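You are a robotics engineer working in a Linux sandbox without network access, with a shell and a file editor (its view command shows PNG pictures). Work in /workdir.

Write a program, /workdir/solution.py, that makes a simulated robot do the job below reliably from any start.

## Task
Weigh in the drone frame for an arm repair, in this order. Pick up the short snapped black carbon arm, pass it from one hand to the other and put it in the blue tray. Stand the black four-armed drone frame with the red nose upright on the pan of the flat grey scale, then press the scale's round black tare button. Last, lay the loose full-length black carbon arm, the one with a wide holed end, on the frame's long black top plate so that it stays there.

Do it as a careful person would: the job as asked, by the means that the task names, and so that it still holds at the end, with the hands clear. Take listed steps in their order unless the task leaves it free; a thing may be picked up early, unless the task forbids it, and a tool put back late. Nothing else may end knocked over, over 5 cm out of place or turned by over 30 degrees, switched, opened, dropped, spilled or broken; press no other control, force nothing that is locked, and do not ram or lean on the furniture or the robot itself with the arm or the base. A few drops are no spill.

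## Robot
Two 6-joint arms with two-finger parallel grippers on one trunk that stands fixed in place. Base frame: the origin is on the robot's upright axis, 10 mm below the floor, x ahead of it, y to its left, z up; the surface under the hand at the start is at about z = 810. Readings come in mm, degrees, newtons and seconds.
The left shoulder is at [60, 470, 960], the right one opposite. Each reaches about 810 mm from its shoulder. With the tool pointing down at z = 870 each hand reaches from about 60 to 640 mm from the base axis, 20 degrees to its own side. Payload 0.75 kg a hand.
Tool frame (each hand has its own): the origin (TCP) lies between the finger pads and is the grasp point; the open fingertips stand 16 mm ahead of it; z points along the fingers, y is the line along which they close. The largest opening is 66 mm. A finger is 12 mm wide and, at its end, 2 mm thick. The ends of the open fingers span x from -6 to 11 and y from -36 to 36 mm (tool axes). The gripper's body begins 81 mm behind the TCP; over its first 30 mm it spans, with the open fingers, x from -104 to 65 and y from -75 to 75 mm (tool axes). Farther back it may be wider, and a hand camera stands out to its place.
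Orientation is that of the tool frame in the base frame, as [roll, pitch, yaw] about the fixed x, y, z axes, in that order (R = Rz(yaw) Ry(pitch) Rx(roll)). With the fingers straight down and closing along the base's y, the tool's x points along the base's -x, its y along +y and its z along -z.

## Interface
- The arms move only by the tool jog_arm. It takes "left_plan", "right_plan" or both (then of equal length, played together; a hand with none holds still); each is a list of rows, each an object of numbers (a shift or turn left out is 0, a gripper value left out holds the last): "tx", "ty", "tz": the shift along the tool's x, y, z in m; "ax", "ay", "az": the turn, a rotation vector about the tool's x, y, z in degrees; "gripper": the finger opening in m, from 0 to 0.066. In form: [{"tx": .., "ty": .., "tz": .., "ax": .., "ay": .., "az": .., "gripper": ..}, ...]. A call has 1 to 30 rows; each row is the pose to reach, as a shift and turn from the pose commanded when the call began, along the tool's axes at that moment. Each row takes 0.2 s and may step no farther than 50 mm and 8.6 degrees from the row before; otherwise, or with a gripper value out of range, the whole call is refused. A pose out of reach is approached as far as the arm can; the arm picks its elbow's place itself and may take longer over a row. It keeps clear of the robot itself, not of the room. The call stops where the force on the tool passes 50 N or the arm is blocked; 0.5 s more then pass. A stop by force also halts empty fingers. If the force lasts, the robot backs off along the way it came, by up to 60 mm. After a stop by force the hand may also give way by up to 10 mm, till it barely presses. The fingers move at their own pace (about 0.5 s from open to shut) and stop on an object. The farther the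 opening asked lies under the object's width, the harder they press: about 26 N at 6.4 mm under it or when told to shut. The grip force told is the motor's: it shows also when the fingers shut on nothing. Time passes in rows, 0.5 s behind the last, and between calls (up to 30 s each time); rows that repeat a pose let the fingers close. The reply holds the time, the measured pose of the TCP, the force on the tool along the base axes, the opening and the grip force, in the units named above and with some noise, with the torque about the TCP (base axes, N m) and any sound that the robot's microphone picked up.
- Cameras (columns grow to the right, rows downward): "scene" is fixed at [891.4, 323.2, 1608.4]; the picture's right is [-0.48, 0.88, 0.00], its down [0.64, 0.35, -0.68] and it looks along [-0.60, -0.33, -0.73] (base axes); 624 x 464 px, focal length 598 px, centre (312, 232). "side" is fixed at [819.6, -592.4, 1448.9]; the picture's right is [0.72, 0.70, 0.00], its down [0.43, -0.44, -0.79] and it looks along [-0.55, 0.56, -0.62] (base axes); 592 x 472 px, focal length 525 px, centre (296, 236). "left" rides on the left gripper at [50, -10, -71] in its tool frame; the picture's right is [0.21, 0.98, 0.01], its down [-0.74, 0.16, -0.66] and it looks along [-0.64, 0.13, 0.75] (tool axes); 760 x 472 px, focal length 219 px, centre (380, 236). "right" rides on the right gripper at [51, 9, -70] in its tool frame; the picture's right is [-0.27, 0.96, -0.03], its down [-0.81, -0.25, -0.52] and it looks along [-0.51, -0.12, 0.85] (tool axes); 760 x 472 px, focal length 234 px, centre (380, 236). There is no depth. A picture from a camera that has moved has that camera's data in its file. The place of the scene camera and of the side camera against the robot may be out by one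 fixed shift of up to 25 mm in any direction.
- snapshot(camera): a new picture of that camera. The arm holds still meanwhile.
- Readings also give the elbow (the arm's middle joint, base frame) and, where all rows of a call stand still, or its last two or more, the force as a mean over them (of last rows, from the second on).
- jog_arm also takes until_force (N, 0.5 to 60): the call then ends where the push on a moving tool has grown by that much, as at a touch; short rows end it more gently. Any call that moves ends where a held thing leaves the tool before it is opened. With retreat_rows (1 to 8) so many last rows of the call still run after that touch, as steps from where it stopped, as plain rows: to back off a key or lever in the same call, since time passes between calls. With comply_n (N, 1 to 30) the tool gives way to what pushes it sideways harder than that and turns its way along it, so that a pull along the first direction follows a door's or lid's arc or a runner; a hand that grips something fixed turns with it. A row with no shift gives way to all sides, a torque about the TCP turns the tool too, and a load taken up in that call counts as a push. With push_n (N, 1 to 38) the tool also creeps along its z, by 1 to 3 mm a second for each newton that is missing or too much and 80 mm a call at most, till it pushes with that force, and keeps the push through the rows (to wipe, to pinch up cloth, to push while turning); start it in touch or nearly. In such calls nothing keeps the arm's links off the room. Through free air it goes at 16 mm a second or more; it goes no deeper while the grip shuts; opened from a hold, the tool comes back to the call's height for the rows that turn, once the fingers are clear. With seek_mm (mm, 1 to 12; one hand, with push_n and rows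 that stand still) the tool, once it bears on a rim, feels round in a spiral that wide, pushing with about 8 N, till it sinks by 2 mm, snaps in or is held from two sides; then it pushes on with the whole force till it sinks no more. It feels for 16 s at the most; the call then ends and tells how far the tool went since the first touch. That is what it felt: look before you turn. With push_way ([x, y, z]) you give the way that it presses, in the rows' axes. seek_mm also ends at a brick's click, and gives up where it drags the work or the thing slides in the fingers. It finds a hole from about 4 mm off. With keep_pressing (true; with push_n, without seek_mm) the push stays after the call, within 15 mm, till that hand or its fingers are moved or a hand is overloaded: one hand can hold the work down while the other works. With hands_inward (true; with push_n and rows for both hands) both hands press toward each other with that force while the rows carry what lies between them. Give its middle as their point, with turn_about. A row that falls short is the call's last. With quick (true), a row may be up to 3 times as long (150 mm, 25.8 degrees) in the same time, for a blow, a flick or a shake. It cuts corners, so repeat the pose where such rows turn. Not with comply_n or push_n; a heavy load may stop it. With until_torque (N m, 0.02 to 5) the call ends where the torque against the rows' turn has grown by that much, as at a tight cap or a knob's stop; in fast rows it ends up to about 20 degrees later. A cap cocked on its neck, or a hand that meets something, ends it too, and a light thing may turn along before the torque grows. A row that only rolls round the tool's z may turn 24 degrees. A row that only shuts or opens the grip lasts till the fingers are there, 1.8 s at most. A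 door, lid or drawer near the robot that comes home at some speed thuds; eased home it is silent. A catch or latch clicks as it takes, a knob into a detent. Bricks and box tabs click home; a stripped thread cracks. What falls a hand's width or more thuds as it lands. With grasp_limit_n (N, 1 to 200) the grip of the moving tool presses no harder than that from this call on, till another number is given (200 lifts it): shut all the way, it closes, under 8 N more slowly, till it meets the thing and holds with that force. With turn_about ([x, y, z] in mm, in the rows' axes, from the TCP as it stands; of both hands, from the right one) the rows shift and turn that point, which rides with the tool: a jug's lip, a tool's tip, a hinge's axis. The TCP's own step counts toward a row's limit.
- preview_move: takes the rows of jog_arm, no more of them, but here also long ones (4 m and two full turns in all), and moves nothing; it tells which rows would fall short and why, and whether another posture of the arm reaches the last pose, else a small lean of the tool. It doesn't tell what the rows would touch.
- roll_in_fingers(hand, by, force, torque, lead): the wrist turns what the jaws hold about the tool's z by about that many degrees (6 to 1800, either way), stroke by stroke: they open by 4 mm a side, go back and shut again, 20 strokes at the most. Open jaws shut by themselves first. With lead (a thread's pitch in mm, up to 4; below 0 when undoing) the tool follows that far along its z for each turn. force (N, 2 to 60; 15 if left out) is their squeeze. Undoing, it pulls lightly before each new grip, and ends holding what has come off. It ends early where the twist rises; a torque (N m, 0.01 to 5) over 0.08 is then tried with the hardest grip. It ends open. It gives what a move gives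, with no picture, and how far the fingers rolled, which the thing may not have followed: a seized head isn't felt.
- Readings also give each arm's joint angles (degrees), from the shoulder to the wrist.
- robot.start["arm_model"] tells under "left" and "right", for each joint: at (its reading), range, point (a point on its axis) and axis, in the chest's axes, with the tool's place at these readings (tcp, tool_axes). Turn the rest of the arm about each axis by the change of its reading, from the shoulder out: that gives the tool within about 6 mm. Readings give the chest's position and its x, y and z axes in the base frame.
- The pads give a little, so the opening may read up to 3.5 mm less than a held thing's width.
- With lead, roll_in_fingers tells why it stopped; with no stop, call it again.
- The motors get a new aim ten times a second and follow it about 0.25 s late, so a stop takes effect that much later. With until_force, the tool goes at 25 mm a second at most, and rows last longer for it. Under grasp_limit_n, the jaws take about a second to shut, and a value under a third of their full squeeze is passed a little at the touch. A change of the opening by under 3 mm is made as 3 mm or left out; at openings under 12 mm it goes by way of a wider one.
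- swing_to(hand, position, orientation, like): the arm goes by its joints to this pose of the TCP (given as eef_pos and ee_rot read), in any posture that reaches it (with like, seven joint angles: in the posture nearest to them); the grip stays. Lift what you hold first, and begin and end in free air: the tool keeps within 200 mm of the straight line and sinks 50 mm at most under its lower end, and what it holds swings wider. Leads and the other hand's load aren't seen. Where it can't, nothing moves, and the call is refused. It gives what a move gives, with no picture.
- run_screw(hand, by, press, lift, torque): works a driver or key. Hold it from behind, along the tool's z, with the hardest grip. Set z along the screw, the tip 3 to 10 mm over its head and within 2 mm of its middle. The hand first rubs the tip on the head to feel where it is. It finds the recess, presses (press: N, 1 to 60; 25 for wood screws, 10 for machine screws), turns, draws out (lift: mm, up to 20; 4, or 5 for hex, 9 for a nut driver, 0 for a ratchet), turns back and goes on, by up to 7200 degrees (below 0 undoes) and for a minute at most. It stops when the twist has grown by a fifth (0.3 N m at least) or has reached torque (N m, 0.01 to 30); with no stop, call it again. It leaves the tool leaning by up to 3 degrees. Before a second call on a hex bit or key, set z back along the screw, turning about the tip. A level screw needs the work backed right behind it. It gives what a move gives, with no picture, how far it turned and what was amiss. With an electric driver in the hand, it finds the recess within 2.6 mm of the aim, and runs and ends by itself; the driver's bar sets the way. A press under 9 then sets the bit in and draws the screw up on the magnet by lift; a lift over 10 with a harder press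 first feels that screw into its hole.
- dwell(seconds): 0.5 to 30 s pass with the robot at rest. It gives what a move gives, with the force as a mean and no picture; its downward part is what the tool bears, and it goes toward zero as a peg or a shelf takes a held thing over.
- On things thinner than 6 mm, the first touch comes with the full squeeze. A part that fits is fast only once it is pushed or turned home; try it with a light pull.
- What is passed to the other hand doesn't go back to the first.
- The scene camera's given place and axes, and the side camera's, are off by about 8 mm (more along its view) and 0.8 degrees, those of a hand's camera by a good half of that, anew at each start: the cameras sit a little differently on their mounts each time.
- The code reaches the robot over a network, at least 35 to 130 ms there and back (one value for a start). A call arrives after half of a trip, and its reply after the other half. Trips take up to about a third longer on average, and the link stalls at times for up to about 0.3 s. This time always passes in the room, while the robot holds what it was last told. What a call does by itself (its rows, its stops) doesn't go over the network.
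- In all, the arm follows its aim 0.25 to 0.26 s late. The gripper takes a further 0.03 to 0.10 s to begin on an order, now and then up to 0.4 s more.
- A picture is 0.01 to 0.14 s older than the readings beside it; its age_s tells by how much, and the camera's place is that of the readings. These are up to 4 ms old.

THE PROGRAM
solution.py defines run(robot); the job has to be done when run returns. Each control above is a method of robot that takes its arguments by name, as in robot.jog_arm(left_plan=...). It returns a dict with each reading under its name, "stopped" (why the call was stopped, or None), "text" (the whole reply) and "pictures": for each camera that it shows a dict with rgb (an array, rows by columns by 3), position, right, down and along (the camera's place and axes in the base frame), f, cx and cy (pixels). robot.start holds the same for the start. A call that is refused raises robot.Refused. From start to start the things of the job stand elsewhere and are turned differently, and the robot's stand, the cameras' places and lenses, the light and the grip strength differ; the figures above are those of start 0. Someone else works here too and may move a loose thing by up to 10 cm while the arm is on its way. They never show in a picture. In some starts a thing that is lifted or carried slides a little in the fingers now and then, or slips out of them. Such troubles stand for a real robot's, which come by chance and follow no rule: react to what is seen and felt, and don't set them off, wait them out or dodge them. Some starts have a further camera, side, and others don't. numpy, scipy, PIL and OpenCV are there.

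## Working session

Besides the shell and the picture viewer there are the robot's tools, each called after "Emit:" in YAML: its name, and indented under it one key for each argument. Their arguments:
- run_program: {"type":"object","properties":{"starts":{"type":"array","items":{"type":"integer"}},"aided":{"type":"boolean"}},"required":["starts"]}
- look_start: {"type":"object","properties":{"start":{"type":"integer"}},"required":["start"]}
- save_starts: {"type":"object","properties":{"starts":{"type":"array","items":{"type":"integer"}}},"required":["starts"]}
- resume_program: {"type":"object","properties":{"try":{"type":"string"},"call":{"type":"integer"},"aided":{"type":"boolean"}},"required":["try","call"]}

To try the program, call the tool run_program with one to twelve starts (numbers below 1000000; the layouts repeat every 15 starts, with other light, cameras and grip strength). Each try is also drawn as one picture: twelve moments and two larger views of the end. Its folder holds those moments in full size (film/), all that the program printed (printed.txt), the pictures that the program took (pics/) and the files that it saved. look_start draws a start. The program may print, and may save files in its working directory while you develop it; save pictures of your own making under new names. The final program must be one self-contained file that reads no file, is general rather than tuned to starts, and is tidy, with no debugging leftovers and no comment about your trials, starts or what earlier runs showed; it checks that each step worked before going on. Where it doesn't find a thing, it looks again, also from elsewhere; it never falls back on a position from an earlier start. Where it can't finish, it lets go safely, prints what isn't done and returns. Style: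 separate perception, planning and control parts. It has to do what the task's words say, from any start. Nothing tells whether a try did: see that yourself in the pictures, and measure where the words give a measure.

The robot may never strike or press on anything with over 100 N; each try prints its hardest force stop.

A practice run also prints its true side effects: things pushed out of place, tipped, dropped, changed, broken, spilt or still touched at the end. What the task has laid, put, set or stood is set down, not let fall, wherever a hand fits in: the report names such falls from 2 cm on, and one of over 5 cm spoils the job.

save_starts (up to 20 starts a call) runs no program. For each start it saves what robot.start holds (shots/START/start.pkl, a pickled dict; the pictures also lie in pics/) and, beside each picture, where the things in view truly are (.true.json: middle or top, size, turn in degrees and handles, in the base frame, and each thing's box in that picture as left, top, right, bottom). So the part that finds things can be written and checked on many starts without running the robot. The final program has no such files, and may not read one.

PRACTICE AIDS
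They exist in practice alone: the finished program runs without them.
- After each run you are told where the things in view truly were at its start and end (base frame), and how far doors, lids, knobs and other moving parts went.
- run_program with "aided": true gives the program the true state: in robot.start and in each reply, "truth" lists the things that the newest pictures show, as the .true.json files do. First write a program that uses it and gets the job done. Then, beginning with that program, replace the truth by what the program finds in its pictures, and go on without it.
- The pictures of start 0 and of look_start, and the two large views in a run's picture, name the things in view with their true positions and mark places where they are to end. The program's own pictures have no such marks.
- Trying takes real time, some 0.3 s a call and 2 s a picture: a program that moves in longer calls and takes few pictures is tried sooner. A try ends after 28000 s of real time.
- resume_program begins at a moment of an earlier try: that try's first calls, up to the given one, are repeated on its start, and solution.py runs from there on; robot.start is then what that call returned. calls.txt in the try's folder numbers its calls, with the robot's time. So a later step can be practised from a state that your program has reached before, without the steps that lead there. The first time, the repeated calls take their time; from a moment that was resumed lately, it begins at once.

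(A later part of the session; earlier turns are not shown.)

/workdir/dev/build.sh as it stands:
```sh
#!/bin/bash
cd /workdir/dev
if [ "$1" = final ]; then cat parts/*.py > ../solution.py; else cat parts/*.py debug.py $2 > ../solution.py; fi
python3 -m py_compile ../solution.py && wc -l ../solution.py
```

```bash
cd /workdir/dev; cat parts/70_planning.py parts/80_control.py
```

```text
# ======================================================================
# Planning
# ======================================================================

UPRIGHT = np.diag([1.0, -1.0, -1.0])
CARRY_HEIGHT = {SNAPPED: 44.0, FRAME: 45.0, SPARE: 80.0}
TRAVEL_HEIGHT, HEADROOM = 110.0, 15.0
OUT_OF_REACH = 1000.0
GIVER_LEAN, TAKER_LEAN = 30.0, 40.0


class Trouble(Exception):
    """A step did not work out as planned."""


@dataclass(order=True)
class Option:
    cost: float
    pose: np.ndarray = field(compare=False)
    hand: str = field(compare=False, default=None)


def cheapest(options, further_cost):
    """The best option with a further cost added, which is reckoned only where it can matter."""
    best = Option(np.inf, None)
    for option in sorted(options):
        if option.cost < min(best.cost, OUT_OF_REACH):
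            best = min(best, replace(option, cost=option.cost + further_cost(option)))
    return best


def feasible(option, what):
    if option.cost >= OUT_OF_REACH:
        raise Trouble(f"{what} is out of reach")
    return option


def pinch(point, turn, lean=0.0, roll=0.0):
    """The tool's pose with its fingertips down on a point. A positive lean lifts the camera's side."""
    axes = rotation([0, 0, turn]) @ rotation([roll, 0, 0]) @ UPRIGHT @ rotation([0, lean, 0])
    tips = FINGER_TIP @ axes.T
    return pose(axes, np.subtract(point, [*tips.mean(axis=0)[:2], tips[:, 2].min()]))


def end_grip(end, lean, roll=0.0, depth=0.0):
    """A grip near one end of the snapped arm, leaning away from the other, which stays free."""
    return pinch([-22.0 if end < 0 else 20.0, 0, -depth], 0 if end < 0 else 180, lean, roll)


def giving_grips():
    """Grips on the snapped arm; best at its splintered end, so that the clean one can be seen and taken."""
    return [Option(0.5 * abs(roll) + 1 - end, end_grip(end, GIVER_LEAN, roll))
            for end in (-1, 1) for roll in (0, -7, 7, -14, 14)]


def middle_grips(name):
    return [Option(0.08 * abs(lean) + 0.5 * abs(roll) + 0.1 * abs(offset),
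                   pinch(BALANCE_POINT[name] + [offset, 0, 0], turn, lean, roll))
            for turn in (0, 180) for lean in (0, -15, 15, -30) for roll in (0, -7, 7, -14, 14) for offset in (0, -15)]


def plate_grips():
    """Grips on the two long edges of the frame's top plate."""
    return [Option(0.002 * lean ** 2 + 0.3 * abs(skew) + 0.4 * abs(roll) - 0.05 * station,
                   pinch([station, 0, 17], turn + skew, lean, roll))
            for turn in (180, 0) for station in (-10, -26) for lean in (0, -20, -30, -38, -45)
            for skew, roll in ((0, 0), (6, 0), (-6, 0), (12, -7), (-12, 7), (12, 7), (-12, -7))]


def frame_arm_grips():
    """Grips on the wide ends of the frame's arms. They do for sliding it, not for lifting it."""
    return [Option(0.08 * abs(lean) + 0.3 * abs(roll), flat_pose(x, y, 0, yaw) @ pinch([37, 0, 0], 0, lean, roll))
            for x, y, yaw in FRAME_ARMS for lean in (0, -15, -30, -40) for roll in (0, -14, 14)]


def on_one_end(name, tilt):
    """The pose of a thing that is tipped along its length and touches the ground with its lower end."""
    tipped = pose(rotation([0, tilt, 0]))
    return raised(tipped, -apply(tipped, SHAPES[name].corners)[:, 2].min())


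class Planner:
    """Chooses hands, grips and goals by how easily the arms reach them and how clear the hands stay."""

    def __init__(self, world):
        self.world = world
        self.last_choice, self.failed_choices = [], []

    def avoid_last_choice(self):
        self.failed_choices += self.last_choice

    def strain(self, hand, tool):
        """A cost that grows as the arm nears the ends of its reach and of its joints' ranges, or the robot's board."""
        kinematics = self.world.kinematics[hand]
        _, shoulder, elbow, roll, pitch, twist = self.world.joints_for(hand, tool)
        as_read = shifted(tool, -self.world.estimate[hand][6:9])
        reach, (x, _, z) = kinematics.spare_reach(as_read), apply(as_read, HAND_CORNERS).T
        margins = np.array([(reach - 5) / 2, elbow - 22, 2 * (kinematics.limits[1, 1] - 1.5 - shoulder), pitch - 12,
                            kinematics.limits[4, 1] - 5 - pitch, (130 - abs(roll)) / 2,
                            (kinematics.limits[5, 1] - 6 - abs(twist)) / 2,
                            np.maximum(x - BOARD_FRONT - 3, z - BOARD_TOP - 15).min()])
        return OUT_OF_REACH if margins.min() < 0 else float(4 * np.exp(-margins / 8).sum())

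    def _intrusions(self, points, ignored, headroom):
        """For points that pass over a part of a thing by less than the headroom: how far within it and under it."""
        for name in self.world.places.keys() - ignored:
            local = apply(inverse(self.world.frame(name)), points)
            for slab in SHAPES[name].slabs:
                for point in local[local[:, 2] < slab.high + headroom]:
                    yield 3 - abs(slab.inside(point)) if name == TRAY else slab.inside(point), slab.high - point[2]

    def crowding(self, points, ignored):
        """How deeply these points come into the margins around things."""
        return sum(max(0.0, min(depths) + 6) for depths in self._intrusions(points, ignored, 6))

    def route(self, hand, end):
        """A path by the joints, on which the hand's lean changes evenly and it rises over what lies between."""
        kinematics, start, load = self.world.kinematics[hand], self.world.tool(hand), self.world.held_by(hand)
        shift = self.world.estimate[hand][6:9]
        first, last = (kinematics.backward(shifted(tool, -shift)) for tool in (start, end))
        corners = [HAND_CORNERS, apply(inverse(self.world.grip(load)), SHAPES[load].corners) if load else FINGER_TIP]
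        path, lifts = [], []
        for share in eased_shares(max(separation(start, end)[0] / 45, np.abs(last - first).max() / 8.3)):
            tool, blend = kinematics.forward(first + share * (last - first)), start + share * (end - start)
            levelling = rotation(np.degrees(np.cross(tool[:3, :3] @ unit(blend[2, :3]), [0, 0, 1])))
            path.append(pose(levelling @ tool[:3, :3], [*tool[:2, 3] + shift[:2], blend[2, 3]]))
            intrusions = self._intrusions(apply(path[-1], np.vstack(corners)), {load}, HEADROOM)
            lifts.append(max((under + HEADROOM for within, under in intrusions if within > -30), default=0.0))
        return [raised(tool, lift) for tool, lift in zip(path, ndimage.maximum_filter1d(lifts, 3))]

    def cost(self, hand, tool, name, bearer=None):
        """The cost of working on a thing at a pose and of lifting from there."""
        strain = self.strain(hand, tool)
        if strain >= OUT_OF_REACH:
            return strain
        strain = max(strain, self.strain(hand, raised(tool, 40)), min(self.strain(hand, withdrawn(tool, 110)), 5))
        body = apply(tool, HAND_CORNERS)
        fingers = apply(tool, np.vstack(both_fingers(FINGER_END, OPEN_GAP[name])))
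        failures = sum(hand == other and alike(tool, failed, 20, 12) for other, failed in self.failed_choices)
        return (strain + max(0.0, self.world.bench + 25 - body[:, 2].min()) ** 2 / 40 + 3 * failures
                + self.crowding(body, {name}) + self.crowding(fingers, {name, bearer} - {TRAY}))

    def backed_off(self, hand, tool, distance):
        """A pose to come from or go back to: along the fingers if the arm can, else more inward."""
        inward = unit(self.world.kinematics[hand].shoulder - tool[:3, 3])
        ways = [-tool[:3, 2], np.array([0, 0, 1]), unit(0.5 * inward + [0, 0, 1])]
        poses = [shifted(tool, distance * way) for way in ways]
        return poses[np.argmin([self.strain(hand, away) + 3 * rank for rank, away in enumerate(poses)])]

    def goal(self, name, hand, grip, goals):
        return cheapest(goals, lambda goal: self.cost(hand, goal.pose @ grip, name, BEARER[name]))

    def grip(self, name, hands, grips, goals=None):
        """The best hand and pose on a thing to work with, and to set it down with at one of the goals."""
        frame = self.world.frame(name)
        options = [Option(grip.cost + self.cost(hand, frame @ grip.pose, name), grip.pose, hand)
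                   for hand in hands for grip in grips]
        best = cheapest(options, lambda grip: self.goal(name, grip.hand, grip.pose, goals).cost if goals else 0)
        self.last_choice = [(best.hand, frame @ feasible(best, f"the {name}").pose)]
        return best

    def landing(self, name, goals):
        """Where to set a held thing down: level if it sits in the hand so that it can, else one end first."""
        hand, grip = self.world.holder(name), self.world.grip(name)
        tipped = [Option(goal.cost + 0.7 * abs(tilt), goal.pose @ on_one_end(name, tilt))
                  for goal in goals for tilt in range(-30, 31, 5)]
        best = feasible(self.goal(name, hand, grip, tipped), f"the {BEARER[name]}").pose
        self.last_choice = [(hand, best @ grip)]
        return best

    def taking_grip(self):
        """The other hand's grip on the free end of the snapped arm, leaning away as far as the hands need."""
        giving = self.world.grip(SNAPPED)
        end = -np.sign(giving[0, 3])
        for lean in TAKER_LEAN + np.arange(0, 16, 3):
            taking = end_grip(end, lean, depth=5.0)
            if (end * apply(taking, HAND_CORNERS)[:, 0]).min() > (end * apply(giving, HAND_CORNERS)[:, 0]).max() + 6:
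                break
        return taking

    def meeting(self):
        """Where to hold the snapped arm out: in reach of both hands, and over a light, empty ground."""
        giver = self.world.holder(SNAPPED)
        grips = {giver: self.world.grip(SNAPPED), OTHER_HAND[giver]: self.taking_grip()}
        dark = np.vstack([self.world.point(name, SHAPES[name].corners) for name in (SPARE, FRAME)]
                         + [self.world.point(SCALE, [BUTTON_TOP, DISPLAY_MIDDLE])])
        spots = []
        for x, y, yaw in itertools.product(range(360, 481, 30), range(-120, 121, 30), (70, 90, 110, 250, 270, 290)):
            frame = flat_pose(x, y, self.world.bench + CARRY_HEIGHT[SNAPPED], yaw)
            room = np.linalg.norm(apply(inverse(frame), dark)[:, :2] * [0.6, 1], axis=1).min()
            if (frame @ grips[giver])[1, 2] * self.world.kinematics[giver].shoulder[1] < 0:
                spots.append(Option(0.15 * max(0.0, 65 - room) + 0.002 * abs(x - 420), frame))
        best = cheapest(spots, lambda spot: sum(self.strain(hand, spot.pose @ grip) for hand, grip in grips.items()))
        return feasible(best, "a place for the hands to meet").pose

    def _over(self, bearer, point, turn, local=(0, 0, 0)):
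        """The pose of a thing whose point `local` lies on a point of another."""
        axes = rotation([0, 0, yaw_of(self.world.frame(bearer)) + turn])
        return pose(axes, self.world.point(bearer, point) - axes @ local)

    def tray_goals(self):
        return [Option(0.03 * abs(offset) + 3 * np.sin(np.radians(turn)) ** 2,
                       self._over(TRAY, TRAY_FLOOR + [offset, 0, 0], turn))
                for offset in (0, -30, 30) for turn in range(0, 360, 30)]

    def pan_goals(self):
        """Poses of the frame on the pan in which its arms leave the button, the display and the spare arm free."""
        needed = np.vstack([self.world.point(SCALE, [BUTTON_TOP, DISPLAY_MIDDLE]),
                            self.world.point(SPARE, SHAPES[SPARE].corners)])
        outline = np.vstack([slab.top for slab in SHAPES[FRAME].slabs])
        goals = []
        for turn in range(0, 360, 15):
            frame = self._over(SCALE, PAN_MIDDLE, turn)
            rooms = np.linalg.norm((apply(frame, outline) - needed[:, None])[..., :2], axis=2).min(axis=1)
            change = abs(wrapped(yaw_of(frame) - yaw_of(self.world.frame(FRAME))))
            goals.append(Option(0.4 * max(0.0, 42 - rooms[0], 20 - rooms.min()) + 0.02 * change, frame))
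        return goals

    def lifting_cost(self, frame):
        """The cost of lifting the drone frame from a pose."""
        return min(grip.cost + self.cost(hand, frame @ grip.pose, FRAME) for hand in HANDS for grip in plate_grips())

    def nearer_goals(self):
        """Free poses of the frame on the bench from which it can be lifted."""
        outline = np.vstack([slab.foot[::5] for slab in SHAPES[FRAME].slabs])
        goals = []
        for x, y, turn in itertools.product((-50, -95), (-45, 0, 45), (-20, 0, 20)):
            frame = shifted(self.world.frame(FRAME), [x, y, 0]) @ flat_pose(0, 0, 0, turn)
            effort = 0.02 * np.hypot(x, y) + 0.1 * abs(turn) + self.crowding(apply(frame, outline), {FRAME})
            goals.append(Option(effort + self.lifting_cost(frame), frame))
        return goals

    def plate_goals(self):
        """Poses of the spare arm across the top plate, balanced on its middle and clear of nose and socket."""
        return [Option(0.04 * abs(skew), self._over(FRAME, TOP_PLATE_MIDDLE, side + skew, BALANCE_POINT[SPARE] / 2))
                for side in (90, -90) for skew in range(-45, 46, 15)]

    def presses(self):
        """Poses on the scale for the shut fingers to press the tare button in."""
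        button = apply(inverse(self.world.frame(SCALE)), self.world.point(SCALE, BUTTON_TOP))
        return [Option(0.2 * abs(lean), pinch(button, turn, lean))
                for turn in range(0, 360, 20) for lean in (0, -15, -30)]

    def display_view(self, hand):
        """A pose between the hand's present one and the display, from which its camera can read that."""
        tool = self.world.tool(hand)
        ideal = pose(tool[:3, :3], self.world.point(SCALE, DISPLAY_MIDDLE)) @ pose(place=[-20, 0, -90])
        views = [Option(4 * share, between(ideal, tool, share)) for share in np.linspace(0, 1, 5)]
        return cheapest(views, lambda view: self.strain(hand, view.pose)).pose

    def lookouts(self, name):
        """Hands and poses to search the bench from, beginning over the place where a thing was lost."""
        spots = list(itertools.product((280, 420), (-80, 80, -320, 320)))
        if name in self.world.places:
            lost = self.world.released.get(name, self.world.frame(name))[:2, 3]
            spots = sorted([lost, *spots], key=lambda spot: np.linalg.norm(lost - spot))
        for spot in spots:
            views = [Option(0, self.lookout(hand, *spot), hand) for hand in HANDS]
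            best = cheapest(views, lambda view: self.strain(view.hand, view.pose))
            if best.cost < OUT_OF_REACH:
                yield best.hand, best.pose

    def lookout(self, hand, x, y):
        """A high pose from which a hand's camera overlooks the bench ahead of it."""
        shoulder = self.world.kinematics[hand].shoulder
        return pinch([x, y, self.world.bench + 190], heading(shoulder[:2] - [x, y]))

    def rest(self, hand):
        return self.lookout(hand, 300.0, 0.78 * self.world.kinematics[hand].shoulder[1])


# ======================================================================
# Control
# ======================================================================

ROW_SHIFT, ROW_TURN, ROWS_PER_CALL = 48.0, 8.3, 21
# Friction and weight leave each joint off its command by an angle that depends on whether it last moved
# forward or back, and on the lever that the tool has on it (degrees, and degrees per metre).
LAGS = np.array([[-0.24, -0.9, -0.3, -0.3, -0.1, -0.17], [0.22, 0.1, 0.15, 0.1, 0.35, 0.2]])
LAGS_PER_LEVER = np.array([[0, 3.3, 0, 3, 3, 0], [0, 5.3, 0, 3, 3, 0]])
FRAME_LAG_PER_LEVER = 0.7


class Arm:
    """Moves one soft arm so that its tool truly gets to the poses asked for."""

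    def __init__(self, robot, world, hand):
        self.robot, self.world, self.hand = robot, world, hand
        self.kinematics = world.kinematics[hand]
        self.commanded = world.postures[hand].told
        self.anchored = self.clicked = False
        self.lags = LAGS
        self.onward = np.ones(6, bool)

    def anchor(self):
        """Command the present pose outright: rows only tell changes of a command that a stop leaves unknown."""
        if self.anchored or self.world.held_by(self.hand):
            return
        told = self.world.postures[self.hand].told
        angles = Rotation.from_matrix(told[:3, :3]).as_euler("xyz", degrees=True)
        like = np.zeros(7)
        like[self.kinematics.used] = self.joints
        with contextlib.suppress(self.robot.Refused):
            self.world.note_readings(self.robot.swing_to(hand=self.hand, position=told[:3, 3].tolist(),
                                                         orientation=angles.tolist(), like=like.tolist()))
            self.commanded, self.lags, self.anchored = told, LAGS, True

    @property
    def tool(self):
        return self.world.tool(self.hand)

    @property
    def joints(self):
        return self.world.postures[self.hand].joints

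    @property
    def gap(self):
        return self.world.postures[self.hand].gap

    def _commands(self, path):
        """Poses to command for a path, led by one that takes up the joints' slack; and which joints move."""
        last = self.joints
        lag = last - self.kinematics.backward(self.commanded)
        per_lever = LAGS_PER_LEVER + FRAME_LAG_PER_LEVER * (self.world.held_by(self.hand) == FRAME)
        commands = []
        for tool in path:
            joints = self.world.joints_for(self.hand, tool)
            onward = joints > last
            moving = np.abs(joints - last) > np.where(onward == self.onward, 0.03, 0.15)
            self.onward = np.where(moving, onward, self.onward)
            lags = self.lags + per_lever * self.kinematics.levers(joints)
            needed = np.where(moving, np.where(onward, *lags), lag)
            if not commands and np.abs(needed - lag).max() > 0.6:
                commands.append(self.kinematics.forward(last - 0.8 * needed - 0.2 * lag))
            last, lag = np.where(moving, joints, last), needed
            commands.append(self.kinematics.forward(np.clip(last - lag, *self.kinematics.limits.T)))
        return commands, np.abs(last - self.joints) > 0.03

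    def _send(self, commands, gaps=None, **options):
        """Play commanded poses; returns whether the robot stopped short at a touch."""
        steps = [(self.commanded, None)]
        for command, gap in zip(commands, np.broadcast_to(gaps, len(commands))):
            last = steps[-1][0]
            count = int(max(np.divide(separation(last, command), (ROW_SHIFT, ROW_TURN)))) + 1
            steps += [(between(last, command, (k + 1) / count), gap) for k in range(count)]
        return any(self._call(steps[first:first + ROWS_PER_CALL], options)
                   for first in range(1, len(steps), ROWS_PER_CALL))

    def _call(self, steps, options):
        before = self.world.postures[self.hand].told
        try:
            reply = self.robot.jog_arm(**{f"{self.hand}_plan": [self._row(*step) for step in steps]}, **options)
        except self.robot.Refused as refusal:
            raise Trouble(f"a move was refused: {refusal}") from None
        self.world.note_readings(reply)
        self.clicked |= "click" in reply["text"]
        told = self.world.postures[self.hand].told
        hindrance = "a pose was out of reach" if "out of reach" in reply["text"] else reply["stopped"]
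        touched = bool(hindrance) and "as was asked" in hindrance
        if touched:
            self.commanded = raised(self.commanded, told[2, 3] - before[2, 3])
        else:
            self.commanded = told if hindrance else steps[-1][0]
        self.anchored &= not hindrance
        self._check_loads()
        if hindrance and not touched:
            raise Trouble(f"the {self.hand} arm was hindered: {hindrance}")
        return touched

    def _row(self, command, gap):
        change = inverse(self.commanded) @ command
        row = dict(zip(("tx", "ty", "tz", "ax", "ay", "az"), [*change[:3, 3] / 1000, *rotation_vector(change[:3, :3])]))
        if gap is not None:
            row["gripper"] = np.clip(gap, 0, WIDEST_GAP) / 1000
        return {key: float(value) for key, value in row.items()}

    def _check_loads(self):
        for hand, posture in self.world.postures.items():
            name = self.world.held_by(hand)
            if name and posture.gap < GRIPPED_WIDTH[name][0] / 2:
                self.world.note_release(name)
                raise Trouble(f"the {name} slipped out of the {hand} hand")

    def follow(self, path, gap=None, tolerance=40.0):
        """Go along a path in free air, and learn from where the joints come to rest."""
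        commands, moved = self._commands(path)
        self._send([*commands, commands[-1]], gap)
        miss = self.joints - self.world.joints_for(self.hand, path[-1])
        learnt = np.where([self.onward, ~self.onward], 0.7, 0.25) * moved * np.clip(miss, -1.5, 1.5)
        self.lags = np.clip(self.lags + learnt, LAGS - 2.5, LAGS + 2.5)
        if not alike(self.tool, path[-1], tolerance, 10):
            self.anchored = False
            raise Trouble(f"the {self.hand} hand did not get where it was sent")

    def move(self, target, gap=None, within=None):
        """Go straight to a pose and, if a tolerance is given, correct until the tool is that near."""
        for tolerance in (40, 16, 12, 10) if within else (40,):
            start = self.tool
            if within and alike(start, target, within, 1.5):
                break
            shares = eased_shares(max(np.divide(separation(start, target), (25, ROW_TURN))))
            self.follow([between(start, target, share) for share in shares], gap, tolerance)

    def touch_down(self, height, force=4.0):
        """Lower the tool, from just over the height at which it should bear on something, until it does."""
        self.move(raised(self.tool, min(height + 7 - self.tool[2, 3], -3)))
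        self.clicked = False
        for _ in range(4):
            before = self.tool[2, 3]
            stopped = self._send([raised(self.commanded, -step) for step in np.linspace(2, 10 + force, 5)],
                                 until_force=force)
            sunk = before - self.tool[2, 3]
            if stopped and (self.tool[2, 3] < height + 1.5 or sunk < 0.7 or self.clicked):
                return
            if not stopped and sunk < 4:
                self._send([raised(self.commanded, 10 + force - sunk)])
                return
        raise Trouble(f"the {self.hand} hand felt nothing under it")

    def ease_off(self, lift):
        """Take up the joints' slack in small steps, until the tool has just begun to rise."""
        start, height = self.commanded, self.tool[2, 3]
        rising = self._commands([raised(self.tool, 10)])[0][-1]
        for share in np.linspace(0.4, 1, 7):
            if self.tool[2, 3] < height + lift:
                self._send([between(start, rising, share)])

    def set_gap(self, gap):
        """Open or shut the fingers gently."""
        gaps = [*np.linspace(self.gap, gap, int(abs(gap - self.gap) / 7) + 2)[1:], gap, gap]
        self._send([self.commanded] * len(gaps), gaps)

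    def check_grip(self):
        """Keep the fingers pressing for a moment: if what they held is gone, they shut and show it."""
        if self.world.held_by(self.hand):
            self._send([self.commanded] * 3, 0.0)

    def grasp(self, name):
        self.set_gap(0.0)
        narrowest, widest = GRIPPED_WIDTH[name]
        if not narrowest < self.gap < widest:
            gap = self.gap
            self.set_gap(OPEN_GAP[name])
            raise Trouble(f"the {self.hand} hand shut to {gap:.0f} mm and so missed the {name}")
        self.world.note_grasp(name, self.hand)

    def release(self):
        name = self.world.held_by(self.hand)
        if name:
            self.world.note_release(name)
        self.set_gap(min(self.gap + 18, WIDEST_GAP))
```

```bash
cd /workdir/dev; cat parts/90_job.py; cat debug.py
```

```text
# ======================================================================
# The job
# ======================================================================

REPLANS = 4
MISHAPS = 12


class Job:
    """The steps of the task. Each can be begun again from whatever state a mishap has left."""

    def __init__(self, robot):
        self.robot = robot
        self.world = World(robot.start)
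        self.eyes = Eyes(robot, self.world)
        self.planner = Planner(self.world)
        self.arms = {hand: Arm(robot, self.world, hand) for hand in HANDS}
        self.taker = None
        self.tared = False
        self.steps = [
            ("pass the snapped arm from hand to hand and put it in the tray", self.put_snapped_arm_in_tray,
             lambda: self.taker and self.world.rests_on(SNAPPED, TRAY_FLOOR, TRAY_HALF_FLOOR)),
            ("stand the drone frame on the scale", self.stand_frame_on_scale,
             lambda: self.world.rests_on(FRAME, PAN_MIDDLE, (20, 20))),
            ("press the tare button", self.press_tare_button, lambda: self.tared),
            ("lay the spare arm on the frame's top plate", self.lay_spare_arm_on_frame,
             lambda: self.world.rests_on(SPARE, TOP_PLATE_MIDDLE, (30, 14))),
        ]

    # ---- getting about ----

    def travel(self, hand, target, height, gap=None):
        """Go to a pose with the tool no lower on the way than a height."""
        arm = self.arms[hand]
        if arm.tool[2, 3] < height - 10:
            arm.move(raised(arm.tool, height - arm.tool[2, 3]))
        arm.anchor()
        arm.follow(self.planner.route(hand, raised(target, max(0.0, height - target[2, 3]))), gap)
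        if target[2, 3] < height:
            arm.move(target)

    def go(self, hand, target, gap=WIDEST_GAP):
        """Travel with an empty hand, with the other one out of the way."""
        self.park(OTHER_HAND[hand])
        self.travel(hand, target, self.world.bench + TRAVEL_HEIGHT, gap)

    def park(self, hand):
        rest = self.planner.rest(hand)
        if not self.world.held_by(hand) and separation(self.arms[hand].tool, rest)[0] > 70:
            self.travel(hand, rest, self.world.bench + TRAVEL_HEIGHT)

    def carry(self, name, goal):
        """Bring a held thing over a pose, just clear of what lies between."""
        height = max(self.world.bench + CARRY_HEIGHT[name], goal[2, 3])
        target = raised(goal, height - goal[2, 3]) @ self.world.grip(name)
        self.travel(self.world.holder(name), target, target[2, 3])

    def back_off(self):
        """Draw empty hands back from whatever they are near."""
        for hand, arm in self.arms.items():
            if not self.world.held_by(hand) and arm.tool[2, 3] < self.world.bench + 80:
                arm.move(self.planner.backed_off(hand, arm.tool, 60))

    # ---- finding things ----

    def survey(self):
        pictures = {camera: self.world.note_picture(camera, data)
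                    for camera, data in self.robot.start["pictures"].items()}
        fixed = [pictures[camera] for camera in self.eyes.fixed]
        for name in SHAPES:
            self.eyes.search(fixed, name)
        self.eyes.study(fixed + [pictures[hand] for hand in HANDS], SHAPES)

    def find(self, name):
        """Find a thing that is not where it was thought to be, from one viewpoint after another."""
        def found_by(cameras):
            pictures = [self.eyes.take(camera) for camera in cameras]
            return name in self.eyes.study(pictures, SHAPES) or self.eyes.search(pictures, name)

        self.world.unconfirmed.add(name)
        loaded = [hand for hand in HANDS if self.world.held_by(hand)]
        for hand in HANDS:
            self.park(hand)
        for hand in loaded:
            arm = self.arms[hand]
            arm.move(shifted(arm.tool, [0, 0.4 * (self.planner.rest(hand)[1, 3] - arm.tool[1, 3]), 0]))
        if found_by(self.eyes.fixed + loaded):
            return
        for hand, lookout in [] if loaded else self.planner.lookouts(name):
            self.go(hand, lookout)
            if found_by([hand]):
                return
        self.eyes.false_leads[name].clear()
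        raise Trouble(f"the {name} is nowhere to be seen")

    def make_out(self, name, hand):
        """Whether a thing is seen under a hand. If it is not, it is looked for."""
        if name in self.eyes.look([hand], [name]):
            return True
        if name in (FRAME, SCALE) and name in self.eyes.look(self.eyes.fixed, [name]):
            return True
        self.eyes.false_leads[name].append(self.world.frame(name))
        self.planner.avoid_last_choice()
        self.find(name)
        return False

    # ---- picking up and setting down ----

    def approach(self, name, hands, grips, goals=None):
        """Bring a hand near the best pose on a thing in stages, looking at each; plan anew if it has been moved."""
        for _ in range(REPLANS):
            planned, grip = self.world.frame(name), self.planner.grip(name, hands, grips, goals and goals())
            for distance, move in ((110, partial(self.go, grip.hand)), (45, self.arms[grip.hand].move)):
                move(self.planner.backed_off(grip.hand, self.world.frame(name) @ grip.pose, distance))
                if not self.make_out(name, grip.hand) or not alike(planned, self.world.frame(name), 15, 10):
                    break
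            else:
                return self.arms[grip.hand], self.world.frame(name) @ grip.pose
        raise Trouble(f"the {name} does not stay in sight")

    def pick(self, name, hands, grips, goals=None):
        arm, target = self.approach(name, hands, grips, goals)
        arm.move(raised(target, 13), OPEN_GAP[name], within=2.5)
        if name == FRAME:
            arm.move(target, within=3.0)
        else:
            arm.touch_down(target[2, 3])
        arm.grasp(name)
        arm.move(raised(arm.tool, 32))
        self.eyes.look([arm.hand], [name])

    def set_down(self, name, goals):
        """Carry a held thing to the best of its goals, look at both again, and lower it until it rests."""
        hand, bearer = self.world.holder(name), BEARER[name]
        arm = self.arms[hand]
        self.park(OTHER_HAND[hand])
        for _ in range(REPLANS):
            planned, grip = self.world.frame(bearer), self.world.grip(name)
            goal = self.planner.landing(name, goals())
            self.carry(name, goal)
            if bearer not in self.eyes.look([*self.eyes.fixed, hand], [name, bearer]):
                self.find(bearer)
            elif alike(planned, self.world.frame(bearer), 12, 8) and alike(grip, self.world.grip(name), 12, 8):
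                break
        else:
            raise Trouble(f"the {bearer} does not stay in sight")
        goal = self.world.frame(bearer) @ inverse(planned) @ goal
        target = goal @ self.world.grip(name)
        ground = apply(goal, SHAPES[name].corners)[:, 2].min()
        target = raised(target, max(0.0, ground - apply(target, FINGER_TIP)[:, 2].min()))
        arm.move(raised(target, 13), within=4.0)
        arm.touch_down(target[2, 3])
        arm.ease_off(0.3 if name == FRAME else 2.0)
        arm.release()
        arm.move(raised(arm.tool, 30))
        arm.move(self.planner.backed_off(hand, arm.tool, 60), WIDEST_GAP)
        self.eyes.look([hand], [name, bearer])

    # ---- the steps ----

    def hand_over(self):
        giver = self.arms[self.world.holder(SNAPPED)]
        taker = self.arms[OTHER_HAND[giver.hand]]
        self.park(taker.hand)
        self.carry(SNAPPED, self.planner.meeting())
        self.eyes.look([giver.hand], [SNAPPED])

        def target(distance):
            return withdrawn(self.world.frame(SNAPPED) @ self.planner.taking_grip(), distance)

        self.go(taker.hand, target(90))
        self.eyes.look([taker.hand], [SNAPPED])
        taker.move(target(30))
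        self.eyes.look([giver.hand], [SNAPPED])
        if SNAPPED not in self.eyes.look([taker.hand], [SNAPPED]):
            raise Trouble("the snapped arm cannot be made out between the hands")
        taker.move(target(0), OPEN_GAP[SNAPPED], within=2.0)
        taker.grasp(SNAPPED)
        giver.release()
        self.taker = taker.hand
        giver.move(withdrawn(giver.tool, 70))

    def put_snapped_arm_in_tray(self):
        if not self.taker:
            if not self.world.holder(SNAPPED):
                giver = "right" if self.world.frame(SNAPPED)[1, 3] < self.world.frame(TRAY)[1, 3] else "left"
                self.pick(SNAPPED, [giver], giving_grips())
            self.hand_over()
        elif not self.world.holder(SNAPPED):
            self.pick(SNAPPED, [self.taker], middle_grips(SNAPPED), self.planner.tray_goals)
        self.set_down(SNAPPED, self.planner.tray_goals)

    def draw_frame_nearer(self):
        """Slide the frame over the bench by one of its arms."""
        arm, target = self.approach(FRAME, HANDS, frame_arm_grips(), self.planner.nearer_goals)
        grip = inverse(self.world.frame(FRAME)) @ target
        goal = feasible(self.planner.goal(FRAME, arm.hand, grip, self.planner.nearer_goals()), f"the {FRAME}")
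        arm.move(raised(target, 18), within=2.5)
        arm.touch_down(target[2, 3])
        arm.ease_off(0.3)
        try:
            arm.set_gap(0.0)
            arm.move(raised(goal.pose @ grip, 3))
        finally:
            arm.release()
        self.back_off()
        self.make_out(FRAME, arm.hand)

    def stand_frame_on_scale(self):
        self.tared = False
        if not self.world.holder(FRAME):
            if self.planner.lifting_cost(self.world.frame(FRAME)) >= OUT_OF_REACH:
                self.draw_frame_nearer()
            self.pick(FRAME, HANDS, plate_grips(), self.planner.pan_goals)
        self.set_down(FRAME, self.planner.pan_goals)

    def press_tare_button(self):
        """Press harder each time until the display has gone from the frame's weight to a lone zero."""
        for force in (8.0, 18.0, 32.0):
            arm, target = self.approach(SCALE, HANDS, self.planner.presses())
            arm.move(raised(target, 13), OPEN_GAP[SCALE], within=2.0)
            arm.touch_down(target[2, 3] - BUTTON_TRAVEL, force)
            arm.move(self.planner.backed_off(arm.hand, arm.tool, 70))
            arm.move(self.planner.display_view(arm.hand), WIDEST_GAP)
            readings = (self.eyes.display_digits(camera) for camera in [arm.hand, *self.eyes.fixed])
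            digits = next(filter(None, readings), None)
            self.tared = arm.clicked if digits is None else digits == 1
            if self.tared:
                return
        raise Trouble("the scale does not show zero")

    def lay_spare_arm_on_frame(self):
        if not self.world.holder(SPARE):
            self.pick(SPARE, HANDS, middle_grips(SPARE), self.planner.plate_goals)
        self.set_down(SPARE, self.planner.plate_goals)

    # ---- the order of work ----

    def open_steps(self):
        return [(words, do) for words, do, done in self.steps if len(self.world.places) < len(SHAPES) or not done()]

    def advance(self):
        """Do the next thing that is due; returns whether the job is complete."""
        for arm in self.arms.values():
            arm.check_grip()
        self.back_off()
        for name in SHAPES:
            if name not in self.world.places or name in self.world.unconfirmed:
                self.find(name)
        if self.open_steps():
            self.open_steps()[0][1]()
            return False
        for hand in HANDS:
            self.park(hand)
        self.eyes.look(self.eyes.fixed, SHAPES)
        return not self.open_steps()

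    def let_go(self):
        """Set whatever is held down where it is, and take the hands away."""
        for hand, arm in self.arms.items():
            name = self.world.held_by(hand)
            if name:
                foot = self.world.frame(name)[:3, 3]
                height = arm.tool[2, 3] - foot[2] + self.world.bench + self.world.surface_under(name, foot)
                for _ in range(REPLANS):
                    with contextlib.suppress(Trouble):
                        arm.touch_down(height)
                        break
                arm.release()
        self.back_off()
        for hand in HANDS:
            self.park(hand)


def run(robot):
    job = Job(robot)
    job.survey()
    for _ in range(len(job.steps) + 1 + MISHAPS):
        try:
            if job.advance():
                print("The job is done.")
                return
        except Trouble as trouble:
            print(f"Trouble: {trouble}.")
            job.planner.avoid_last_choice()
    with contextlib.suppress(Trouble):
        job.let_go()
    for words, _ in job.open_steps():
        print(f"Not done: {words}.")


# ---------------- development only ----------------
import sys as _sys, pickle as _pickle, traceback as _tb, os as _os
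np.set_printoptions(precision=1, suppress=True, linewidth=220)
_L = None; _J = {}; _TRUTH = {}; _PICS = []
def _log(*a): print(*a, file=_L, flush=True)
def _truth(things):
    for t in things:
        k = {'snapped carbon arm': (SNAPPED, 0), 'spare carbon arm': (SPARE, 0), 'drone frame': (FRAME, 90), 'bench scale': (SCALE, 90), 'parts tray': (TRAY, 0)}.get(t['name'])
        if k and 'centre' in t: _TRUTH[k[0]] = (np.r_[t['centre'][:2], t['foot_top_z']], t['yaw'] + k[1], t.get('tilt'))
_REP = []
def _bare(rep): return {**rep, 'pictures': {c: {k: v for k, v in p.items() if k != 'rgb'} for c, p in rep.get('pictures', {}).items()}}
class _Robot:
    def __init__(s, r): s.r = r; s.start = r.start; s.Refused = r.Refused; s.n = 0; _truth(r.start.get('truth', []))
    def __getattr__(s, name):
        def call(**k):
            s.n += 1
            try: rep = getattr(s.r, name)(**k)
            except s.r.Refused as e: _REP.append((name, str(e))); _log('REFUSED', name, str(e)[:200]); raise
            _truth(rep.get('truth', [])); _REP.append((name, _bare(rep)))
            if name == 'swing_to': _J['touch'+k['hand']] = 0; _log(f"    #{s.n} t{rep['clock']:.0f} anchor", np.array(rep[k['hand']+'_eef_pos']) - k['position'])
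            if name == 'jog_arm':
                h = 'left' if 'left_plan' in k else 'right'
                if rep['stopped']: _J['touch'+h] = _J.get('touch'+h, 0) + 1
                snd = [l for l in rep['text'].split('\n') if 'sound' in l.lower() or 'heard' in l.lower() or 'short' in l.lower()]
                _log(f"    #{s.n} t{rep['clock']:.0f} {h[0]} n{len(k[h+'_plan'])}", {a: b for a, b in k.items() if 'plan' not in a} or '', np.array(rep[h+'_eef_pos']), 'F', np.array(rep[h+'_wrist_force']).round(), 'gap', rep['right_finger_gap'], rep['left_finger_gap'], 'TOUCHED' if 'as was asked' in (rep['stopped'] or '') else (rep['stopped'] or '')[:210], *snd)
            return rep
        return call
def _p(T): return f'({T[0,3]:.1f},{T[1,3]:.1f},{T[2,3]-_J["w"].bench:.1f} y{yaw_of(T):.0f} t{np.degrees(np.arcsin(T[2,0])):.0f},{np.degrees(np.arcsin(T[2,1])):.0f})'
def _wrap(cls, name, before=None, after=None):
    f = getattr(cls, name)
    def g(s, *a, **k):
        if before: before(s, *a, **k)
        r = f(s, *a, **k)
        if after: after(s, r, *a, **k)
        return r
    setattr(cls, name, g)
_SUR = []
_wrap(World, '__init__', after=lambda s, r, *a: _J.update(w=s))
_wrap(Estimator, 'surprise', after=lambda s, r, e: _SUR.append(round(r)))
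def _np(s, pic, cam, data): pic.raw = data['rgb']; pic.n = _J['r'].n; pic.notes = []; pic.marks = []; _PICS.append(pic)
_wrap(World, 'note_picture', after=_np)
def _ns0(s, pic, name, fit): _J['old'] = s.places.get(name); _SUR.clear()
def _ns(s, ok, pic, name, fit):
    pic.notes.append(f"{name[:2]}{'' if ok else '!'}{'*' if s.places.get(name) is not _J['old'] else ''} {fit.support:.2f}/{fit.shown:.1f}/{','.join(map(str,_SUR))}")
    pic.marks.append((ok, pic.project(apply(sized(fit.frame, s.estimate[name][0], fit.width), slab_contour(pic, SHAPES[name], fit.frame)[0]))))
_wrap(World, 'note_sighting', before=_ns0, after=_ns)
_wrap(World, 'note_fingers', after=lambda s, ok, pic, fit: pic.notes.append(f"fi{'' if ok else '!'} {fit.support:.2f}/{_SUR[-1]}"))
def _st(s, seen, pics, wanted):
    for pic in pics:
        _log(f'    #{pic.n} PIC {pic.name}:', ' '.join(pic.notes))
        im = pic.raw.copy()
        for ok, px in pic.marks:
            for u in px.round().astype(int): cv2.circle(im, tuple(u), 1, (0, 255, 0) if ok else (255, 0, 0), -1)
        cv2.drawContours(im, cv2.findContours(pic.hidden, cv2.RETR_LIST, cv2.CHAIN_APPROX_NONE)[0], -1, (0, 120, 255), 1)
        cv2.putText(im, f'{pic.n} {pic.name}', (5, 20), 0, 0.7, (255, 0, 255), 2)
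        cv2.imwrite(f'ov_{pic.n:03d}_{pic.name}.jpg', im[..., ::-1])
    if len(wanted) < 5:
        for n in wanted:
            if n in s.world.places: _log('     ', n, 'seen' if n in seen else 'NOT SEEN', _p(s.world.frame(n)), s.world.estimate[s.world.places[n].correction] if s.world.holder(n) else '', 'true', *_TRUTH.get(n, ''))
_wrap(Eyes, 'study', after=_st)
def _fo(s, r, path, *a): _log('        miss', s.tool[:3, 3] - path[-1][:3, 3], f'{separation(s.tool, path[-1])[1]:.1f}deg q', s.joints.round(), ''); _DATA.append((s.hand, _J.get('touch'+s.hand, 0), s.world.held_by(s.hand), s.onward.copy(), _J['q0'], s.joints, s.kinematics.backward(s.commanded), s.kinematics.levers(s.joints), s.tool[:3, 3] - path[-1][:3, 3]))
_DATA = []
_wrap(Arm, 'follow', before=lambda s, *a: _J.update(q0=s.joints), after=_fo)
_ll = lettering_length
def lettering_length(p, f):
    r = _ll(p, f); _log('  LETTERING', r); return r
_wrap(Arm, 'touch_down', after=lambda s, r, t, *a, **k: _log('  TOUCH miss', round(s.tool[2, 3] - t, 1)))
_wrap(Arm, 'grasp', after=lambda s, r, n: _log('  GRASP', n, s.gap))
for _n in [n for n in vars(Job) if callable(getattr(Job, n)) and n not in ('__init__', 'park', 'go', 'open_steps', 'back_off', 'advance', 'travel', 'make_out')]:
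    _wrap(Job, _n, before=lambda s, *a, _n=_n, **k: _log(_n.upper(), *[x for x in a if isinstance(x, str)]))
_wrap(Planner, 'grip', after=lambda s, o, n, *a: _log('  plan', n, o.hand, f'cost {o.cost:.1f}', _p(s.world.frame(n) @ o.pose)))
_ti = Trouble.__init__
def _tinit(s, *a): _ti(s, *a); _log('TROUBLE', *a)
Trouble.__init__ = _tinit
_run = run
def run(robot):
    global _L
    _L = open('log.txt', 'w'); _J.clear(); _J['r'] = _Robot(robot); _PICS.clear(); _TRUTH.clear()
    try: _run(_J['r'])
    except Exception: _log(_tb.format_exc()); print('CRASH', _tb.format_exc()[-400:])
    w = _J['w']; _pickle.dump(_DATA, open('data.pkl', 'wb')); _DATA.clear(); _pickle.dump((_bare(robot.start), _REP), open('replies.pkl', 'wb')); _REP.clear()
    _log('END bench', round(w.bench, 1), 'arms', w.estimate['right'], w.estimate['left'], 'sizes', *[w.estimate[n] for n in SHAPES])
    for n in w.places: _log('  ', n, _p(w.frame(n)), *_TRUTH.get(n, ''))
```

```bash
cd /workdir/dev; nproc; (timeout 560 python3 mock.py 0 15 > o1.txt 2>&1 &) ; (timeout 560 python3 t5.py 0 20 > o2.txt 2>&1 &) ; timeout 560 python3 t5.py 20 40 > o3.txt 2>&1; sleep 5; tail -n 30 o1.txt | cut -c1-200; tail -n 24 o2.txt | cut -c1-200; tail -n 24 o3.txt | cut -c1-200
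```

```text
2
0  77 35 r:sn l:sn r:dr r:sp The job is done.
1  75 39 r:sn l:sn r:dr r:sp The job is done.
2  80 39 r:sn l:sn l:dr r:sp The job is done.
3  80 37 r:sn l:sn l:dr r:sp The job is done.
4  78 39 r:sn l:sn r:dr r:sp The job is done.
5  79 36 r:sn l:sn l:dr l:sp The job is done.
6  81 36 r:sn l:sn r:dr r:sp The job is done.
7  76 39 r:sn l:sn r:dr r:sp The job is done.
8  78 35 r:sn l:sn r:dr r:sp The job is done.
9  76 39 r:sn l:sn l:dr r:sp The job is done.
10  77 39 r:sn l:sn l:dr r:sp The job is done.
11  79 37 r:sn l:sn r:dr r:sp The job is done.
12  79 38 r:sn l:sn l:dr r:sp The job is done.
13  75 38 r:sn l:sn l:dr l:sp The job is done.
14  76 39 r:sn l:sn l:dr r:sp The job is done.
0  sc:rrcpn si:rrcpn ri:rrcpn le:-rcp- [1, 1] res 1.3 [] sur 6 1 sz [ 1.1 -0.5 -0.4  0.8 -1.2] 11 s
1  sc:rrcpn si:rrcpn ri:rrcpn le:-rcpn [1, 1] res 0.9 [] sur 10 1 sz [ 1.1 -0.1 -0.4  0.9 -0.2] 12 s
2  sc:rrcpn si:rrcpn ri:----n le:rrcp- [1, 1] res 1.6 [] sur 8 1 sz [ 1.4 -1.3  0.2  0.8 -0.3] 10 s
3  sc:rrcpn si:rrcpn ri:---pn le:rrcpn [1, 1] res 0.7 [] sur 16 1 sz [ 0.9  0.1  0.1  0.5 -0.9] 9 s
4  sc:rrcpn si:rrcpn ri:r-cpn le:-rcp- [1, 1] res 1.1 [] sur 7 0 sz [ 0.6  0.1 -0.3  0.3 -0. ] 7 s
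5  sc:rrcpn si:rrcpn ri:----n le:rrcp- [1, 1] res 2.8 [] sur 10 2 sz [ 1.3 -0.3  0.6  1.  -2.8] 8 s
6  sc:rrcpn si:rrcpn ri:---pn le:rrcpn [1, 1] res 0.7 [] sur 33 1 sz [ 0.8 -0.8 -0.3  1.   0.2] 8 s
7  sc:rrcpn si:rrcpn ri:r-cpn le:rrcp- [1, 1] res 1.3 [] sur 7 1 sz [ 1.  -1.2 -0.3  0.8 -0.4] 8 s
8  sc:rrcpn si:rrcpn ri:rrcpn le:rrc-n [1, 1] res 1.9 [] sur 53 2 sz [ 1.3 -0.6  0.2  1.2 -0.5] 8 s
9  sc:rrcpn si:rrcpn ri:---pn le:rrcpn [1, 1] res 1.4 [] sur 6 1 sz [ 0.3 -0.1 -0.2 -0.1 -0.5] 9 s
10  sc:rrcpn si:rrcpn ri:--cpn le:rrc-n [1, 1] res 1.8 [] sur 4 0 sz [ 1.   0.3  0.3  0.5 -2.4] 8 s
11  sc:rrcpn si:rrcpn ri:r--pn le:rrcpn [1, 1] res 1.2 [] sur 11 1 sz [ 1.2 -0.1  0.1  0.5 -3.5] 8 s
12  sc:rrcpn si:rrcpn ri:r-cpn le:rrcpn [1, 1] res 0.8 [] sur 11 1 sz [ 0.9 -0.3 -0.6  0.3 -0.4] 8 s
13  sc:rrcpn si:rrcpn ri:--c-n le:rrcpn [1, 1] res 1.7 [] sur 19 1 sz [ 1.4  0.6 -0.1  0.8  0.6] 8 s
14  sc:rrcpn si:rrcpn ri:--cp- le:rrcpn [1, 1] res 1.3 [] sur 5 0 sz [ 1.   0.4 -0.3  0.4 -1.6] 7 s
15  sc:rrcpn si:rrcpn ri:rrcpn le:rrcp- [1, 1] res 1.5 [] sur 4 0 sz [ 0.5 -0.5 -1.2  0.2 -0.5] 8 s
16  sc:rrcpn si:rrcpn ri:r-cpn le:-rcpn [1, 1] res 0.9 [] sur 7 0 sz [ 1.  -1.  -0.6  0.5  0.2] 8 s
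17  sc:rrcpn si:rrcpn ri:r-cpn le:rrcp- [1, 1] res 1.2 [] sur 19 1 sz [ 1.4 -0.6  0.3  0.7 -1.5] 9 s
18  sc:rrcpn si:rrcpn ri:-rcpn le:-rcpn [1, 1] res 1.4 [] sur 16 1 sz [ 1.2  0.2  0.2  0.7 -1.4] 8 s
19  sc:rrcpn si:rrcpn ri:rrcpn le:rrcpn [1, 1] res 1.1 [] sur 11 1 sz [ 1.2  0.6  0.2  0.6 -0.9] 8 s
20  sc:rrcpn si:rrcpn ri:----- le:rrcpn [1, 1] res 2.1 [] sur 17 1 sz [ 1.1 -0.2  0.4  0.7 -0.4] 11 s
21  sc:rrcpn si:rrcpn ri:-r-pn le:-r-pn [1, 1] res 1.5 [] sur 34 1 sz [ 0.7 -0.3 -0.7  0.8 -0.9] 10 s
22  sc:rrcpn si:rrcpn ri:r-cpn le:rrcp- [1, 1] res 2.1 [] sur 8 1 sz [ 1.4  0.2  0.1  0.8 -2.2] 12 s
23  sc:rrcpn si:rrcpn ri:rrcpn le:rrcpn [1, 1] res 0.9 [] sur 11 1 sz [ 0.8 -0.  -0.   0.4 -2. ] 9 s
24  sc:rrcpn si:rrc-n ri:--cpn le:rrcp- [1, 1] res 8.2 [] sur 52 1 sz [ 0.7 -0.3 -0.6 -0.1 -0.5] 8 s
25  sc:rrcpn si:rrcpn ri:--cpn le:rrcp- [1, 1] res 1.0 [] sur 186 0 sz [ 1.1  0.2 -0.2  0.9 -0.3] 8 s
26  sc:rrcpn si:rrcpn ri:--cpn le:-r--- [1, 1] res 1.0 [] sur 5 1 sz [ 0.5 -0.3 -0.8 -0.1 -0.6] 8 s
27  sc:rrcpn si:rrcpn ri:--cpn le:rrcp- [1, 1] res 1.0 [] sur 9 1 sz [ 0.9  0.7 -0.1  0.5 -0.1] 8 s
28  sc:rrcpn si:rrcpn ri:----n le:rrcpn [1, 1] res 1.1 [] sur 15 0 sz [ 0.9  0.6 -0.5  0.3 -0.6] 8 s
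29  sc:rrcpn si:rrcpn ri:r-cp- le:rrcpn [1, 1] res 0.8 [] sur 5 1 sz [ 0.9 -0.8 -0.6  0.5 -0.7] 8 s
1030  sc:rrcpn si:rrcpn ri:--cpn le:rrcpn [1, 1] res 2.8 [] sur 9 0 sz [ 1.3 -0.2  0.2  1.  -2.4] 8 s
1031  sc:rrcpn si:rrcpn ri:r-cpn le:rrc-- [1, 1] res 0.8 [] sur 35 1 sz [ 1.1 -1.6 -0.2  0.1 -1.2] 8 s
20032  sc:rrcpn si:rrcpn ri:-r-pn le:rrcp- [1, 1] res 2.4 [] sur 7 1 sz [ 1.4 -0.   0.2  1.2 -2.7] 9 s
20033  sc:rrcpn si:rrcpn ri:-rcpn le:rrcpn [1, 1] res 0.7 [] sur 11 1 sz [ 0.6 -0.5 -0.6  0.2 -0.9] 8 s
300034  sc:rrcpn si:rrcpn ri:rrcpn le:rrcpn [1, 1] res 1.2 [] sur 5 0 sz [ 0.5 -0.1 -0.4  0.1 -0.2] 7 s
300035  sc:rrcpn si:rrcpn ri:---pn le:rrcp- [1, 1] res 1.6 [] sur 11 1 sz [ 1.2 -0.2 -0.4  0.6 -2.1] 9 s
777036  sc:rrcpn si:rrcpn ri:r-cpn le:rrcp- [1, 1] res 3.0 [] sur 23 2 sz [ 2.  -2.1  0.6  1.4 -2.2] 8 s
777037  sc:rrcpn si:rrcpn ri:r-cpn le:rrc-n [1, 1] res 1.1 [] sur 10 1 sz [ 1.   0.2 -0.2  0.9 -0.6] 9 s
999038  sc:rrcpn si:rrcpn ri:-rcpn le:rrcpn [1, 1] res 0.9 [] sur 9 1 sz [ 0.8  0.1 -0.5  0.1 -1.5] 8 s
999039  sc:rrcpn si:rrcpn ri:---pn le:rrcpn [1, 1] res 0.8 [] sur 3 1 sz [ 0.6 -0.5 -0.7 -0.  -0. ] 9 s
```

```bash
cd /workdir/dev; ./build.sh final; cd ..; awk 'length>120{print FILENAME":"NR": "length}' solution.py; python3 -m pyflakes solution.py 2>&1 | head; python3 - <<'E'
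import ast,re,collections
src=open('solution.py').read()
t=ast.parse(src)
names=collections.Counter(re.findall(r'[A-Za-z_][A-Za-z_0-9]*',src))
for n in ast.walk(t):
    if isinstance(n,(ast.FunctionDef,ast.ClassDef)) and names[n.name]<2: print('unused def',n.name)
    if isinstance(n,ast.Name) and isinstance(n.ctx,ast.Store) and names[n.id]<2: print('unused name',n.id,n.lineno)
    if isinstance(n,ast.Attribute) and isinstance(n.ctx,ast.Store) and names[n.attr]<2: print('unused attr',n.attr,n.lineno)
    if isinstance(n,ast.FunctionDef):
        used={x.id for x in ast.walk(n) if isinstance(x,ast.Name) and isinstance(x.ctx,ast.Load)}
        for a in n.args.args:
            if a.arg not in used and a.arg!='self': print('unused arg',n.name,a.arg)
        for x in ast.walk(n):
            if isinstance(x,ast.Name) and isinstance(x.ctx,ast.Store) and x.id not in used and x.id!='_': print('unused local',n.name,x.id)
E
grep -n -i -E "open\(|truth|pickle|imwrite|debug|trial|earlier|\brun [0-9]|start [0-9]" solution.py
```

```text
1793 ../solution.py
python3.13: No module named pyflakes
unused name PAN_HALF_SIZE 207
unused def __getitem__
```

```bash
cd /workdir/dev; grep -n PAN_HALF_SIZE *.py parts/*.py; sed -i '/^PAN_HALF_SIZE/d' parts/20_models.py; ./build.sh final; md5sum ../solution.py; ls /workdir
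```

```text
parts/20_models.py:59:PAN_HALF_SIZE = np.array([70.0, 73.0])
1792 ../solution.py
3ee3ac5ca5a19777da2d0e49319e50fb  ../solution.py
__pycache__
dev
pics
runs
shots
solution.py
start0
view
```

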